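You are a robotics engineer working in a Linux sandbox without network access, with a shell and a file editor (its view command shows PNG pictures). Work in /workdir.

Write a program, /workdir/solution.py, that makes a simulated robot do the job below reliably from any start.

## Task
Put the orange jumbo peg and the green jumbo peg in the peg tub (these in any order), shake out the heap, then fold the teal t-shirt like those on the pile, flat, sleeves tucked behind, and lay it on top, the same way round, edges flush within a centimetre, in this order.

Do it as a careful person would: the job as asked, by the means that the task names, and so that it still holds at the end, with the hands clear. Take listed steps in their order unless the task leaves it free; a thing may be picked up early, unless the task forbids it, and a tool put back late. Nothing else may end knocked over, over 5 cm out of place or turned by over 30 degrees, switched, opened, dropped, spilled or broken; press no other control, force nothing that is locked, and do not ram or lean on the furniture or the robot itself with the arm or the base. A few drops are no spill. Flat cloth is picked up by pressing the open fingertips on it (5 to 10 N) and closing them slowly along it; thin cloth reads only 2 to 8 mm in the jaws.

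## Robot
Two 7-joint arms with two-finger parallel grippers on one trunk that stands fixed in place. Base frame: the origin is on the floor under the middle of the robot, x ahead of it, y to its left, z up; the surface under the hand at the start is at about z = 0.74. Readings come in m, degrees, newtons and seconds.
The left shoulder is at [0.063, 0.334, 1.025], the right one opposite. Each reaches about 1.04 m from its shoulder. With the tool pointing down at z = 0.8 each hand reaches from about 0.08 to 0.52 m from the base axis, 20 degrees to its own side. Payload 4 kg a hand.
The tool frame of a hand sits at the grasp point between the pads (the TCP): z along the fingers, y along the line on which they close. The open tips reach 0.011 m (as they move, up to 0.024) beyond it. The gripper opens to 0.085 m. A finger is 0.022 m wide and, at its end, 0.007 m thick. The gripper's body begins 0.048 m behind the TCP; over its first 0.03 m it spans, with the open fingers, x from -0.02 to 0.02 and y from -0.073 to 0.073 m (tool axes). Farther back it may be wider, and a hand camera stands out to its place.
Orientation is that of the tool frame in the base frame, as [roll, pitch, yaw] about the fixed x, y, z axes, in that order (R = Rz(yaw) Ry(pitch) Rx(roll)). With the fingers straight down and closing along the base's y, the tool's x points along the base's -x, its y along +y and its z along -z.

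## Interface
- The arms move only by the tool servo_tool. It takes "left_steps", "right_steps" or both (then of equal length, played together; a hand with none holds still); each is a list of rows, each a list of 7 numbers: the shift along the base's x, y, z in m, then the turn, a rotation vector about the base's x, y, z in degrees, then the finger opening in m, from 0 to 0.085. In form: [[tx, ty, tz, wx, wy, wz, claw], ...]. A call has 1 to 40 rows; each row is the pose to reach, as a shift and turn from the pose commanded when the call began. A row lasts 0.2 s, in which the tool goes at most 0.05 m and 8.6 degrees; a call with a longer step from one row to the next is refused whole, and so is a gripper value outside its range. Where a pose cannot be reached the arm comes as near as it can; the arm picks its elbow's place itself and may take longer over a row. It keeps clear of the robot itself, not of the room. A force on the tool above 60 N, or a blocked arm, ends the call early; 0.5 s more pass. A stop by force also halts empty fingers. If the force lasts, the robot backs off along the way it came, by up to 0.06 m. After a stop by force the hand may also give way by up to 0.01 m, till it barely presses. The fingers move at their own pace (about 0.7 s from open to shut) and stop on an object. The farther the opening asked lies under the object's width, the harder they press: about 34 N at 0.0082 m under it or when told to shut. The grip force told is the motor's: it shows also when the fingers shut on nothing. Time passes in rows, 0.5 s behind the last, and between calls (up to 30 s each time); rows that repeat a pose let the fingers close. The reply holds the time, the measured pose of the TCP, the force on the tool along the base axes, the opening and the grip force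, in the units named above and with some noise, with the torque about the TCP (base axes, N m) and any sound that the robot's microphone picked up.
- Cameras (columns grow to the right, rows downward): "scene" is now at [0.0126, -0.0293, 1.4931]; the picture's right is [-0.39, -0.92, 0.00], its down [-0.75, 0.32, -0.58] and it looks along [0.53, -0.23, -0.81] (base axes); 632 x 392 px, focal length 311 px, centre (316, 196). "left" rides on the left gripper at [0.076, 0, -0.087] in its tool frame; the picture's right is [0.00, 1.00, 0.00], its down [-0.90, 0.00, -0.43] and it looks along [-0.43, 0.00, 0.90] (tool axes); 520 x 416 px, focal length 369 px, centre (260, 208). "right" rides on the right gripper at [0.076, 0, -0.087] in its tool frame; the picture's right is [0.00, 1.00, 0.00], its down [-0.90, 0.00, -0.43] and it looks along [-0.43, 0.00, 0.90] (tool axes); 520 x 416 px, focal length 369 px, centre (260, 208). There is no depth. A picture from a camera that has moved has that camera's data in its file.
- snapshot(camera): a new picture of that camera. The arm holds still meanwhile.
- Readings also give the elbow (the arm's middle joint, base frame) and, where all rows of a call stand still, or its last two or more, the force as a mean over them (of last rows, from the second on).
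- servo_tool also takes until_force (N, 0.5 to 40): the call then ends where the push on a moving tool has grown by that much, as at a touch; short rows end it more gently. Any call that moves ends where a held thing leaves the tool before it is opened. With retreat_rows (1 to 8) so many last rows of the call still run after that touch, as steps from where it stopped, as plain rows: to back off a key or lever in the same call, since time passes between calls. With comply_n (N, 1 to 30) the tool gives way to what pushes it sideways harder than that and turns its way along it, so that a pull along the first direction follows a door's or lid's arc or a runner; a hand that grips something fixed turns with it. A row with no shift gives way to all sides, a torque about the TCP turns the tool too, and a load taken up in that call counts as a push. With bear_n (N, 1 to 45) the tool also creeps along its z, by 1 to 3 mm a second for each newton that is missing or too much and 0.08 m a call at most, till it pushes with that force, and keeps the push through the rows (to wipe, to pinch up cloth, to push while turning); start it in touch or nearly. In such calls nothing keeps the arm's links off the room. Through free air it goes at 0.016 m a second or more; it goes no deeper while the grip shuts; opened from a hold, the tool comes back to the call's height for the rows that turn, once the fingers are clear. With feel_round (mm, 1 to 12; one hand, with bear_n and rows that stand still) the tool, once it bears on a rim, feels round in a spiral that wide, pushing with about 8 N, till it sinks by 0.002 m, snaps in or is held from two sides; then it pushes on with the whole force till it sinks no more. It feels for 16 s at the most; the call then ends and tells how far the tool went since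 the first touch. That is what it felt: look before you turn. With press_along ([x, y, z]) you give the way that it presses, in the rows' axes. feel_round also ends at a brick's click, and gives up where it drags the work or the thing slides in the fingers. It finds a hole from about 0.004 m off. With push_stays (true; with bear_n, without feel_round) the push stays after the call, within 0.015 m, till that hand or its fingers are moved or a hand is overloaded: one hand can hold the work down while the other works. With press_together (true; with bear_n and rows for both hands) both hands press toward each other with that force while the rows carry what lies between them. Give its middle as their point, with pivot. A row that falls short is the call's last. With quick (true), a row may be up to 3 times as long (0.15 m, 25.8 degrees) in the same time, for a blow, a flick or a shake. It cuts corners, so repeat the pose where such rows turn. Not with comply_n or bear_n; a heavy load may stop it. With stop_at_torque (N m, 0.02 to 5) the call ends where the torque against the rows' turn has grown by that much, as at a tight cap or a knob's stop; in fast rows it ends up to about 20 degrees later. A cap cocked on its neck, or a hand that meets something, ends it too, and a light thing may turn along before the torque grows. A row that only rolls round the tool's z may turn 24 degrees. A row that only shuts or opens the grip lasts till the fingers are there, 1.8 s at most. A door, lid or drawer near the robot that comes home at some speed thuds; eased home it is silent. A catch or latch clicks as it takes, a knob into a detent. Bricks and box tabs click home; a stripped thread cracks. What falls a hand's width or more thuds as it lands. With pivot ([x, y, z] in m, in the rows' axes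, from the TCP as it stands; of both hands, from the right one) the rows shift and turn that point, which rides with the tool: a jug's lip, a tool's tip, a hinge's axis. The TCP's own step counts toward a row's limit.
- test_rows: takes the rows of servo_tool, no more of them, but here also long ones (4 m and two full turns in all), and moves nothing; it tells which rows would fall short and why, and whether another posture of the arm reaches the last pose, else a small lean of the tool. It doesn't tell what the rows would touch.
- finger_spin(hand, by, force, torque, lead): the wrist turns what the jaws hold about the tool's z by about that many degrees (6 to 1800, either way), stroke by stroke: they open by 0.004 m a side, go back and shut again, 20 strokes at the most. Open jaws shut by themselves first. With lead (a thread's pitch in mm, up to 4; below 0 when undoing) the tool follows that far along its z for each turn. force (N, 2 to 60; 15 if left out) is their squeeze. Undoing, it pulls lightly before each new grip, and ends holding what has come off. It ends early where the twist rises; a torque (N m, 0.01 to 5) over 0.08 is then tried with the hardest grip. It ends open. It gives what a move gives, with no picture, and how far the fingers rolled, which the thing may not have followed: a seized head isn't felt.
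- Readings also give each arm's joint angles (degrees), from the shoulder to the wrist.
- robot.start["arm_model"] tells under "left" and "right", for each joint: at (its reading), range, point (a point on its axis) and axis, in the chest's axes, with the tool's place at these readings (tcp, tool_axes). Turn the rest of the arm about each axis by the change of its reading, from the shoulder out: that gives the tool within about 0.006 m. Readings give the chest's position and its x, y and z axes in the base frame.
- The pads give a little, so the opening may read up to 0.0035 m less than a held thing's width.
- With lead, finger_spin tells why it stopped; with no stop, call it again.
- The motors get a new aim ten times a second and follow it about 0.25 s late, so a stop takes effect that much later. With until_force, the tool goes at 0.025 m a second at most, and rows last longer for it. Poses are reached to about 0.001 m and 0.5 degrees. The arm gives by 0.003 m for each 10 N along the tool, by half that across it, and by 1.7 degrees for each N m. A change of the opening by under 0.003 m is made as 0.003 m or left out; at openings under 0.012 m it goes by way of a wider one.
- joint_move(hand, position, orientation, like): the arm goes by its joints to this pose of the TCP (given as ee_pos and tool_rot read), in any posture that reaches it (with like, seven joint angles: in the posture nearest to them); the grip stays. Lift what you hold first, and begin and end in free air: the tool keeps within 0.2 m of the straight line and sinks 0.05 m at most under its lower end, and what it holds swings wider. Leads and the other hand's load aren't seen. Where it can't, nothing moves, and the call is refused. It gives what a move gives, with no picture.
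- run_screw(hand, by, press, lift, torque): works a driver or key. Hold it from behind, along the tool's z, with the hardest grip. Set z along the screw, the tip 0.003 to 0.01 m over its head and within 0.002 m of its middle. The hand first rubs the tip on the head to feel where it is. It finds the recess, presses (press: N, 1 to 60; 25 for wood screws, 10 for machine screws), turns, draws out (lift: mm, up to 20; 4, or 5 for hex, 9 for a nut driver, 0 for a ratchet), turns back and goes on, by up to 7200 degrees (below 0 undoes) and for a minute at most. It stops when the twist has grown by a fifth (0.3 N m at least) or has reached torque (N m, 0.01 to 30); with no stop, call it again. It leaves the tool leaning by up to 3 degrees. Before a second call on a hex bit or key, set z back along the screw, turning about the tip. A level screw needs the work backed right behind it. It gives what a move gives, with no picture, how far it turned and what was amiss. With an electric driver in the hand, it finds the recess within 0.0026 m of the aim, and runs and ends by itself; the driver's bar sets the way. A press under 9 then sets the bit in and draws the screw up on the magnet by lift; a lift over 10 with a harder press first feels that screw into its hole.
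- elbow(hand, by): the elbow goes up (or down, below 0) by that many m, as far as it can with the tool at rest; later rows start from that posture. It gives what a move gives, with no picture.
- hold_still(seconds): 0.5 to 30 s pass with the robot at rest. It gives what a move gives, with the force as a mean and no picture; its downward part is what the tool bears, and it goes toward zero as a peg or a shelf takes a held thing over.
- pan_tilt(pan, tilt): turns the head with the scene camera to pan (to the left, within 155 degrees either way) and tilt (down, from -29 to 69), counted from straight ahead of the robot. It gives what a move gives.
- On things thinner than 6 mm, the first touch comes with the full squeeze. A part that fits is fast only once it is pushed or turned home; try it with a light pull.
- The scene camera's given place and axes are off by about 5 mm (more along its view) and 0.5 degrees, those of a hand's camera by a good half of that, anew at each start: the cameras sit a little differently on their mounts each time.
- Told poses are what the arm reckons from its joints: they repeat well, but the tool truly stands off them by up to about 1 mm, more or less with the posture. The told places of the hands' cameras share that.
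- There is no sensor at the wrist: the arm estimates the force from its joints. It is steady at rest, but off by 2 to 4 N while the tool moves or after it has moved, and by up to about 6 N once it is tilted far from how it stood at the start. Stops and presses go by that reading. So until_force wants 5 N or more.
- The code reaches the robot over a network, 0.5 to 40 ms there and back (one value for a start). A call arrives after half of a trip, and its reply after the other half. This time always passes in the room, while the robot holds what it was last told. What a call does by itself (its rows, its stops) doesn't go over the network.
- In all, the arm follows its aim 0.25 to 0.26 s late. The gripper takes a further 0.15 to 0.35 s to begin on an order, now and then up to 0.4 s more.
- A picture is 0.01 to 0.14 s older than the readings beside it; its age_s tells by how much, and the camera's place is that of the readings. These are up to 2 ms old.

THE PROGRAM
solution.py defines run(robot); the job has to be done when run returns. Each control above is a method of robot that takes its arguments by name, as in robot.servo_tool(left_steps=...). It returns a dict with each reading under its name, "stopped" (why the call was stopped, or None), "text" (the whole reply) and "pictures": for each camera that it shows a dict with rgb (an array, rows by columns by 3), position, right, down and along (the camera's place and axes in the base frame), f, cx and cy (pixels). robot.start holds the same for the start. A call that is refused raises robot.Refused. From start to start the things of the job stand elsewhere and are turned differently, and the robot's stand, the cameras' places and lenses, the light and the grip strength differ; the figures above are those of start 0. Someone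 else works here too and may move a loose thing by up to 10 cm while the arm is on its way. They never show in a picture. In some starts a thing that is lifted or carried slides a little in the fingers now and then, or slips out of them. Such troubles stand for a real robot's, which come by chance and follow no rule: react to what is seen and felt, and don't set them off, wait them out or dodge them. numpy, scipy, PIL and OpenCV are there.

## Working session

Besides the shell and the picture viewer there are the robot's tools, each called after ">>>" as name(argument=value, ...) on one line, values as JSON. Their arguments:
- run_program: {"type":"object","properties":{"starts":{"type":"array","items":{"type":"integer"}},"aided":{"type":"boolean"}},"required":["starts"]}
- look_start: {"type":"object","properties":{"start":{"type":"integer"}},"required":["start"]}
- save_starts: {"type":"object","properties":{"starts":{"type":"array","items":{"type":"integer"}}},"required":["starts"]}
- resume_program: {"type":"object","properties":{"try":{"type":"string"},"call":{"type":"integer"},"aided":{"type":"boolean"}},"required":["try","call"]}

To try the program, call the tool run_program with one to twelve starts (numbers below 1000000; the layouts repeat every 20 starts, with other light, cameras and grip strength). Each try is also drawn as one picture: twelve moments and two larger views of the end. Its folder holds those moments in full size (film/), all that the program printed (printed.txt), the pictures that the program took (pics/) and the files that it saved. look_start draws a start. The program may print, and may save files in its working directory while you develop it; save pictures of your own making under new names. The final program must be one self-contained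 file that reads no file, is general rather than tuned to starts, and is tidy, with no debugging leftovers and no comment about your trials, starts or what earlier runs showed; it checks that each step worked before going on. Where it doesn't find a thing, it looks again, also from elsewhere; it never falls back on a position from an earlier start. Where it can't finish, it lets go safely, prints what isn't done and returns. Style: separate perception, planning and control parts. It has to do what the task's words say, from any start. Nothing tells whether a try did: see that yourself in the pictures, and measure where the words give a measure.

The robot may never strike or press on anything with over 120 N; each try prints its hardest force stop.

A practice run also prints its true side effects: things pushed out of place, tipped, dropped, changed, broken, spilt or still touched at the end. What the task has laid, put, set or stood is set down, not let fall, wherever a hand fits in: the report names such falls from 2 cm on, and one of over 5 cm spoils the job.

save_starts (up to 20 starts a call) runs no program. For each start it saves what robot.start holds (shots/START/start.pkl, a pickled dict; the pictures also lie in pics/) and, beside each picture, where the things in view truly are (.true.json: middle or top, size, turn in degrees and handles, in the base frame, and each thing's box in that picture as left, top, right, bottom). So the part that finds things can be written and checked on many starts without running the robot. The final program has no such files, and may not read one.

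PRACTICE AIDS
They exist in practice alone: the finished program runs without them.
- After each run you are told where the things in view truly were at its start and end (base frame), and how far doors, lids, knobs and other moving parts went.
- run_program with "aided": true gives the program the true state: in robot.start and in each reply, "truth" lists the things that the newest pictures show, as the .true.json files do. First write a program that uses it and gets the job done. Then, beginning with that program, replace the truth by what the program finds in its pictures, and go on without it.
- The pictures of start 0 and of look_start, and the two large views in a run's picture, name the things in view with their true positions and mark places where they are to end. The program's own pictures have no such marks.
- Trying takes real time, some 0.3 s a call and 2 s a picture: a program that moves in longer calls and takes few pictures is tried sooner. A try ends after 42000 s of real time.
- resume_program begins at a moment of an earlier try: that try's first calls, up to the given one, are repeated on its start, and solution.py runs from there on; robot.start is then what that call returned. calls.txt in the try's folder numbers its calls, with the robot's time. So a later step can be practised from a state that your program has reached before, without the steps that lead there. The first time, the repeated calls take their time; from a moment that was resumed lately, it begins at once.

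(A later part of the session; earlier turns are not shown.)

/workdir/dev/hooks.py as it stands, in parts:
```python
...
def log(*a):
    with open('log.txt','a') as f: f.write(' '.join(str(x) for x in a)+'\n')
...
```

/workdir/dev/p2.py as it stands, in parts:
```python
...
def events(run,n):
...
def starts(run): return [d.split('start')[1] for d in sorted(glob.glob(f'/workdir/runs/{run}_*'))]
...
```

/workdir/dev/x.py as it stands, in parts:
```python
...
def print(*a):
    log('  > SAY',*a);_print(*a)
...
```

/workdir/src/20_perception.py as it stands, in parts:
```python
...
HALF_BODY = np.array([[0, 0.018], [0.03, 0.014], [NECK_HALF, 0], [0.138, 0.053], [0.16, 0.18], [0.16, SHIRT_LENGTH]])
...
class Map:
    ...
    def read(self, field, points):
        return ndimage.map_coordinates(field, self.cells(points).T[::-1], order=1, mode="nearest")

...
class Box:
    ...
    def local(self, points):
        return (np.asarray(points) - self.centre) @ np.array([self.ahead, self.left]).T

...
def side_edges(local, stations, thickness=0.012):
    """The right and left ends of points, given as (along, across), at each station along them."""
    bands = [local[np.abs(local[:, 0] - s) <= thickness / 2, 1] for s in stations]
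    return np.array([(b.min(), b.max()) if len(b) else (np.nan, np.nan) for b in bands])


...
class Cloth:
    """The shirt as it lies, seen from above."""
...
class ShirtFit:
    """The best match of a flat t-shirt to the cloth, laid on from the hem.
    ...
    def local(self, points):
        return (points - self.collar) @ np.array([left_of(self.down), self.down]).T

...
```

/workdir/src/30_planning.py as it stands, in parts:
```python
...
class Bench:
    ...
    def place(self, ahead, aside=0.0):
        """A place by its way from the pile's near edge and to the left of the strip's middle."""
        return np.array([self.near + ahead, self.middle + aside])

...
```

View /workdir/view/a.png

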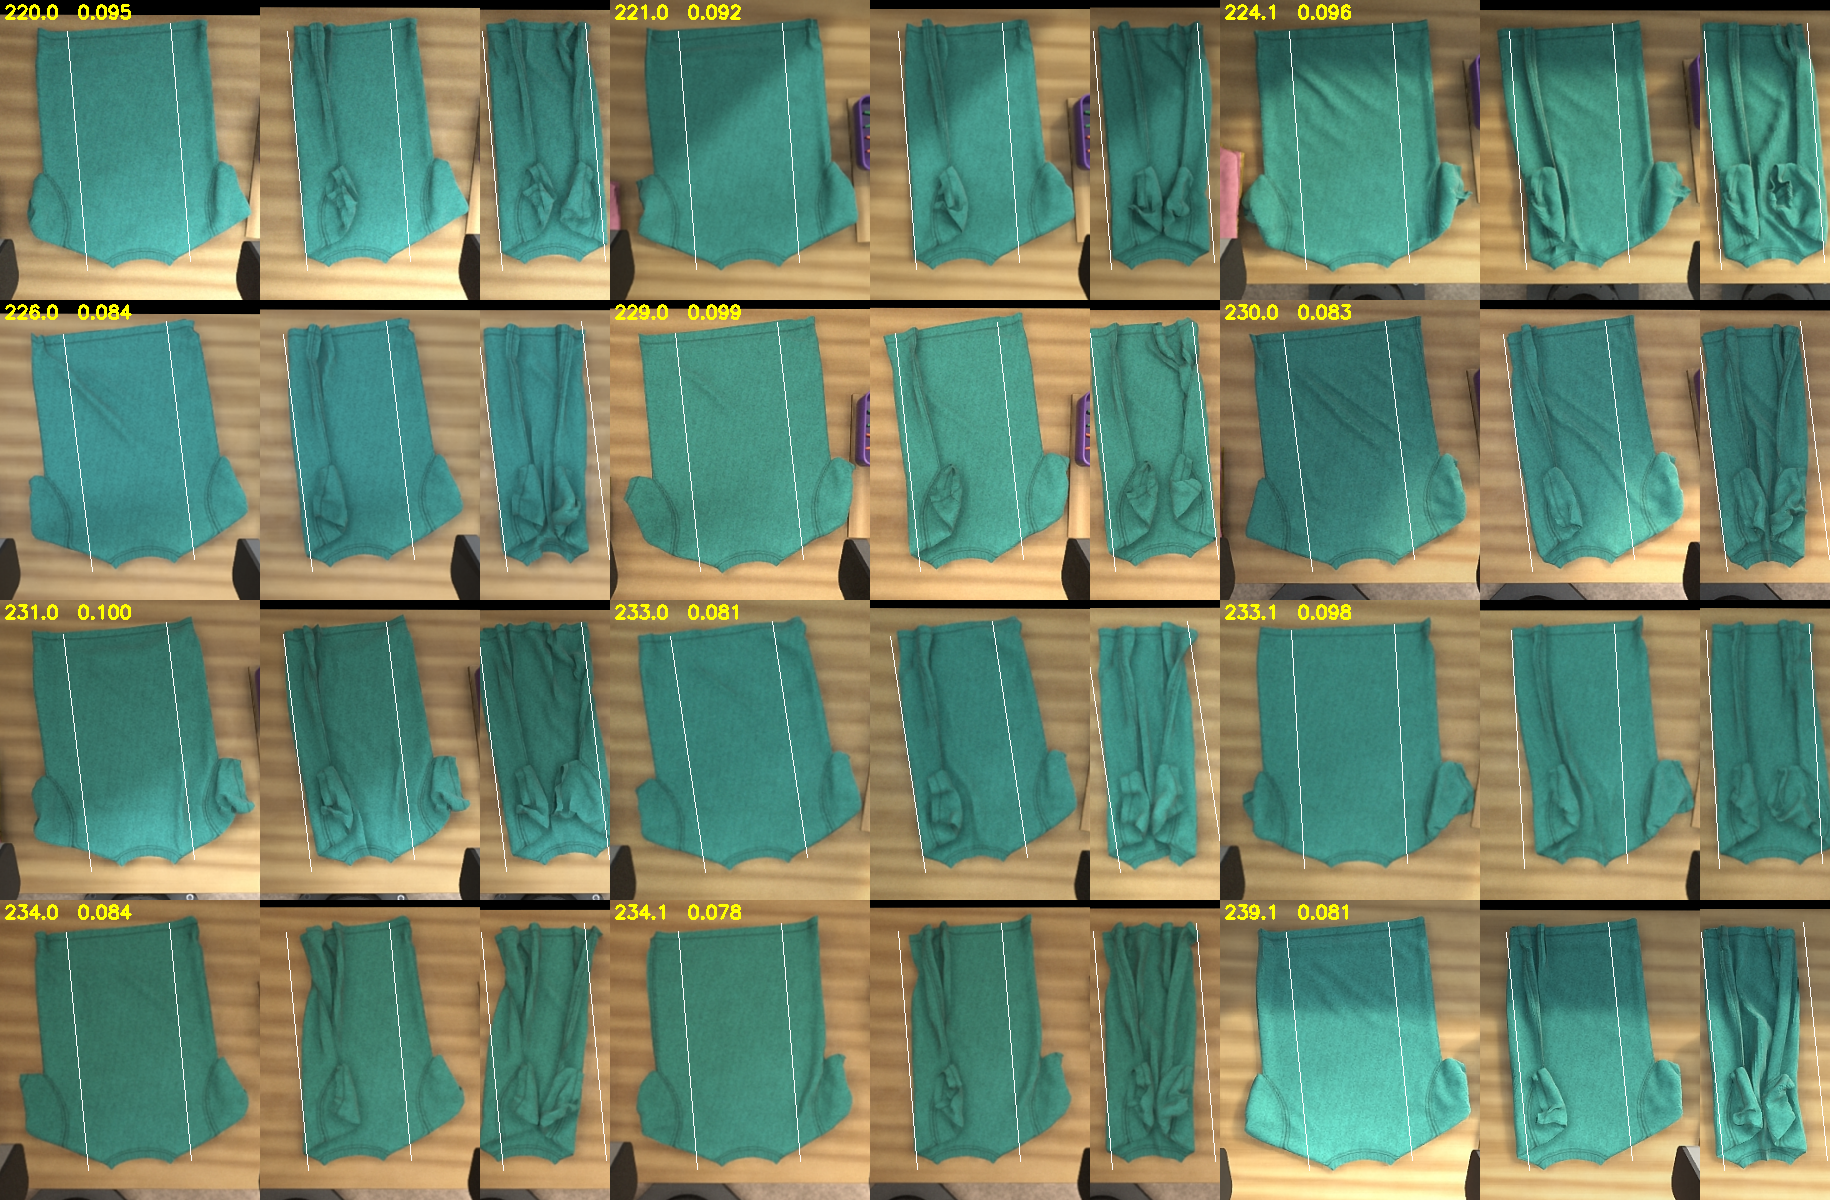

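```bash
cd /workdir/dev && cat > s3.py <<'E'
"""s3.py runs: creases against neck and grips"""
from p2 import *
def neck(P):
    # P: along, across
    best=None
    xs=np.arange(-.13,.13,.002);e=side_edges(P[:,::-1],xs,.004)[:,0];e=np.nan_to_num(e,nan=.3)
    T=lambda d:np.interp(np.abs(d),HALF_BODY[:4,0],HALF_BODY[:4,1])
    cs=np.arange(-.04,.05,.001);sc=[]
    for c in cs:
        m=np.abs(xs-c)<.068;r=(e-T(xs-c))[m];sc.append(np.mean(np.minimum(np.abs(r-np.median(r)),.01)))
    return cs[np.argmin(sc)]
for run in sys.argv[1].split(','):
  for n in starts(run):
    last=None;j=0;L=open(f'/workdir/runs/{run}_start{n}/log.txt').read().split('\n')
    idx=[i for i,l in enumerate(L) if '> STRIP' in l and ('len' in l or run!='021')];idx=[i for i in idx if i-1 not in idx]
    for l,f,b,k,fs,tr in events(run,n):
        if l.startswith('FIT'): last=(f,k)
        if l.startswith('STRIP') and last:
            v=V(last[0]);c=Cloth(v,v.position[:2]+[.07,0]);fit=ShirtFit(c);ctr=fit.place(0,.21)
            seq=[last[0],fs[last[1]+1],f];st=[.07,.14,.28,.39];out=[];nk=[];tips=[]
            for g in seq:
                cl=Cloth(V(g),ctr);P=fit.local(cl.points)[:,::-1];out.append(side_edges(P,st)*1e3);nk.append(neck(P)*1e3);tips.append((P[:,1].max()*1e3,P[:,1].min()*1e3))
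            pin=[i for i in range(idx[j]) if 'bear_n' in L[i]][-2:];G=[]
            for i in pin:
                ps=[(fit.local(np.array([float(x) for x in re.findall(r'-?\d+\.\d*',L[i+d].split('F')[0])][:2]))*1e3,L[i+d].split()[0],float(L[i+d].split('gap')[1].split()[0])*1e3) for d in(1,2)]
                G.append(sorted(ps,key=lambda p:p[0][1]))
            I=lambda a:' '.join('%4d'%x for x in a)
            print(f'{n}.{j} neck',I(nk),'| tip %d grip'%tips[0][0],I(G[0][0][0]),G[0][0][1],'g%.1f'%G[0][0][2],'L-neck',I(out[1][:2,1]-nk[1]),'hem',I([G[0][1][0][0]]),'w',I(out[1][2:,1]-out[1][2:,0]),'| tip %d grip'%tips[1][1],I(G[1][0][0]),G[1][0][1],'g%.1f'%G[1][0][2],'R-neck',I(out[2][:2,0]-nk[2]),'hem',I([G[1][1][0][0]]),'w',I(out[2][:,1]-out[2][:,0]))
            j+=1;last=None
E
python3 s3.py 021,020
```

```text
220.0 neck    0    7    8 | tip 194 grip  169  105 l g8.0 L-neck   90   87 hem  140 w  240  227 | tip -203 grip -180   86 l g2.8 R-neck -107 -107 hem -122 w  193  190  193  177
220.1 neck    6   10   22 | tip 206 grip  181  142 l g3.6 L-neck   91   90 hem  140 w  246  229 | tip -200 grip -176   82 l g3.6 R-neck  -99 -105 hem -124 w  184  186  190  186
221.0 neck    0   14    8 | tip 194 grip  171   81 l g4.1 L-neck   82   79 hem  143 w  239  230 | tip -197 grip -174   98 l g8.4 R-neck  -94  -95 hem -127 w  175  173  193  186
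224.0 neck   -1    2   -4 | tip 197 grip  167  100 r g8.0 L-neck   84   84 hem  140 w  242  233 | tip -196 grip -173  107 r g6.7 R-neck  -95  -94 hem -127 w  184  183  179  167
224.1 neck    0   14    0 | tip 200 grip  158  120 r g7.6 L-neck   72   72 hem  142 w  254  256 | tip -210 grip -187  122 r g3.6 R-neck -101 -100 hem -125 w  190  188  199  188
226.0 neck   -1    9    3 | tip 194 grip  170  106 l g3.5 L-neck   94   92 hem  142 w  246  229 | tip -189 grip -161   94 l g8.0 R-neck  -59  -65 hem -123 w  155  158  174  178
226.1 neck   -1    9   30 | tip 197 grip  175   85 l g5.6 L-neck   90   91 hem  137 w  248  234 | tip -193 grip -166  106 l g7.7 R-neck  -84  -86 hem -125 w  160  160  174  180
229.0 neck    5   13    3 | tip 216 grip  189  144 r g4.1 L-neck   96   91 hem  141 w  251  249 | tip -193 grip -162  171 r g3.5 R-neck  -96  -97 hem -120 w  197  197  200  195
230.0 neck    2    0   34 | tip 205 grip  182   87 l g7.5 L-neck   85   87 hem  133 w  238  227 | tip -191 grip -164   96 l g4.1 R-neck  -87  -98 hem -126 w  149  158  174  170
230.1 neck    0    5   46 | tip 195 grip  163   80 l g4.9 L-neck   86   85 hem  142 w  242  224 | tip -209 grip -184   90 l g2.3 R-neck  -98 -115 hem -125 w  166  172  174  176
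231.0 neck   -3    4  -22 | tip 190 grip  167   82 r g4.0 L-neck   80   85 hem  139 w  243  230 | tip -201 grip -180   91 r g7.5 R-neck  -91  -85 hem -115 w  198  197  200  203
233.0 neck   -1    4   32 | tip 197 grip  176  117 r g3.6 L-neck   91   89 hem  139 w  245  222 | tip -194 grip -165   91 l g5.6 R-neck  -86  -94 hem -122 w  163  160  164  173
233.1 neck    2    2    2 | tip 198 grip  176  118 r g8.9 L-neck   71   71 hem  141 w  240  238 | tip -216 grip -198   93 l g1.7 R-neck -116 -112 hem -130 w  208  202  192  180
234.0 neck    0   12   49 | tip 203 grip  179  163 l g4.4 L-neck   85   81 hem  141 w  213  194 | tip -195 grip -165  102 l g6.4 R-neck  -92 -107 hem -115 w  175  175  169  170
234.1 neck    2   12   24 | tip 193 grip  170  116 l g6.8 L-neck   82   76 hem  137 w  228  218 | tip -191 grip -158  107 l g6.0 R-neck  -81  -85 hem -127 w  157  153  163  154
237.0 neck    0   12   36 | tip 186 grip  163   92 l g5.3 L-neck   93   87 hem  142 w  239  222 | tip -187 grip -161  106 l g4.8 R-neck  -88  -91 hem -121 w  161  155  181  195
239.0 neck    0   18   34 | tip 203 grip  180   88 l g3.6 L-neck   92   89 hem  142 w  255  243 | tip -189 grip -165   85 l g7.6 R-neck  -92  -97 hem -126 w  175  173  181  179
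239.1 neck    2   20   19 | tip 203 grip  179   90 l g7.6 L-neck   94   91 hem  135 w  253  239 | tip -193 grip -169  129 l g7.9 R-neck  -73  -68 hem -127 w  159  151  167  165
201.0 neck    0    6   49 | tip 196 grip  172  119 l g7.6 L-neck   87   85 hem  143 w  239  224 | tip -194 grip -169   95 l g4.0 R-neck  -96 -110 hem -126 w  169  173  176  175
202.0 neck   -2    7   38 | tip 192 grip  168   98 l g6.1 L-neck   84   82 hem  140 w  231  215 | tip -189 grip -162   83 l g7.6 R-neck  -83  -91 hem -127 w  159  160  166  157
203.0 neck    0    7    5 | tip 185 grip  160  158 l g4.6 L-neck   85   81 hem  140 w  234  220 | tip -156 grip -132  144 l g7.2 R-neck  -84  -74 hem -124 w  168  154  180  174
205.0 neck    0    0  -16 | tip 191 grip  169  145 r g4.0 L-neck   74   69 hem  141 w  231  233 | tip -192 grip -171  110 r g4.4 R-neck  -74  -73 hem -119 w  166  165  170  179
207.0 neck    0   10   49 | tip 198 grip  174  144 l g4.3 L-neck   80   78 hem  130 w  224  212 | tip -238 grip -214  112 l g2.3 R-neck  -99 -107 hem -129 w  168  166  160  152
208.0 neck    2  -28    1 | tip 198 grip  178  128 r g7.6 L-neck   94   96 hem  141 w  239  241 | tip -216 grip -193  101 r g8.0 R-neck  -80  -83 hem -126 w  172  173  175  157
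212.0 neck    1   13   34 | tip 199 grip  174   95 l g8.1 L-neck   93   88 hem  141 w  249  225 | tip -199 grip -173  140 l g4.7 R-neck  -78  -81 hem -126 w  167  165  173  161
213.0 neck   -1  -16   24 | tip 196 grip  174   82 r g5.6 L-neck   91   95 hem  140 w  232  218 | tip -191 grip -170   78 l g4.4 R-neck  -89  -92 hem -126 w  170  169  173  151
217.0 neck    0    8   28 | tip 205 grip  181  160 l g3.9 L-neck   76   69 hem  140 w  221  211 | tip -189 grip -161  105 l g8.5 R-neck  -84  -90 hem -118 w  155  153  165  155
218.0 neck    0   11   38 | tip 201 grip  178   94 l g3.6 L-neck   78   76 hem  142 w  233  219 | tip -186 grip -167   99 l g3.6 R-neck -112 -115 hem -127 w  179  177  181  177
```

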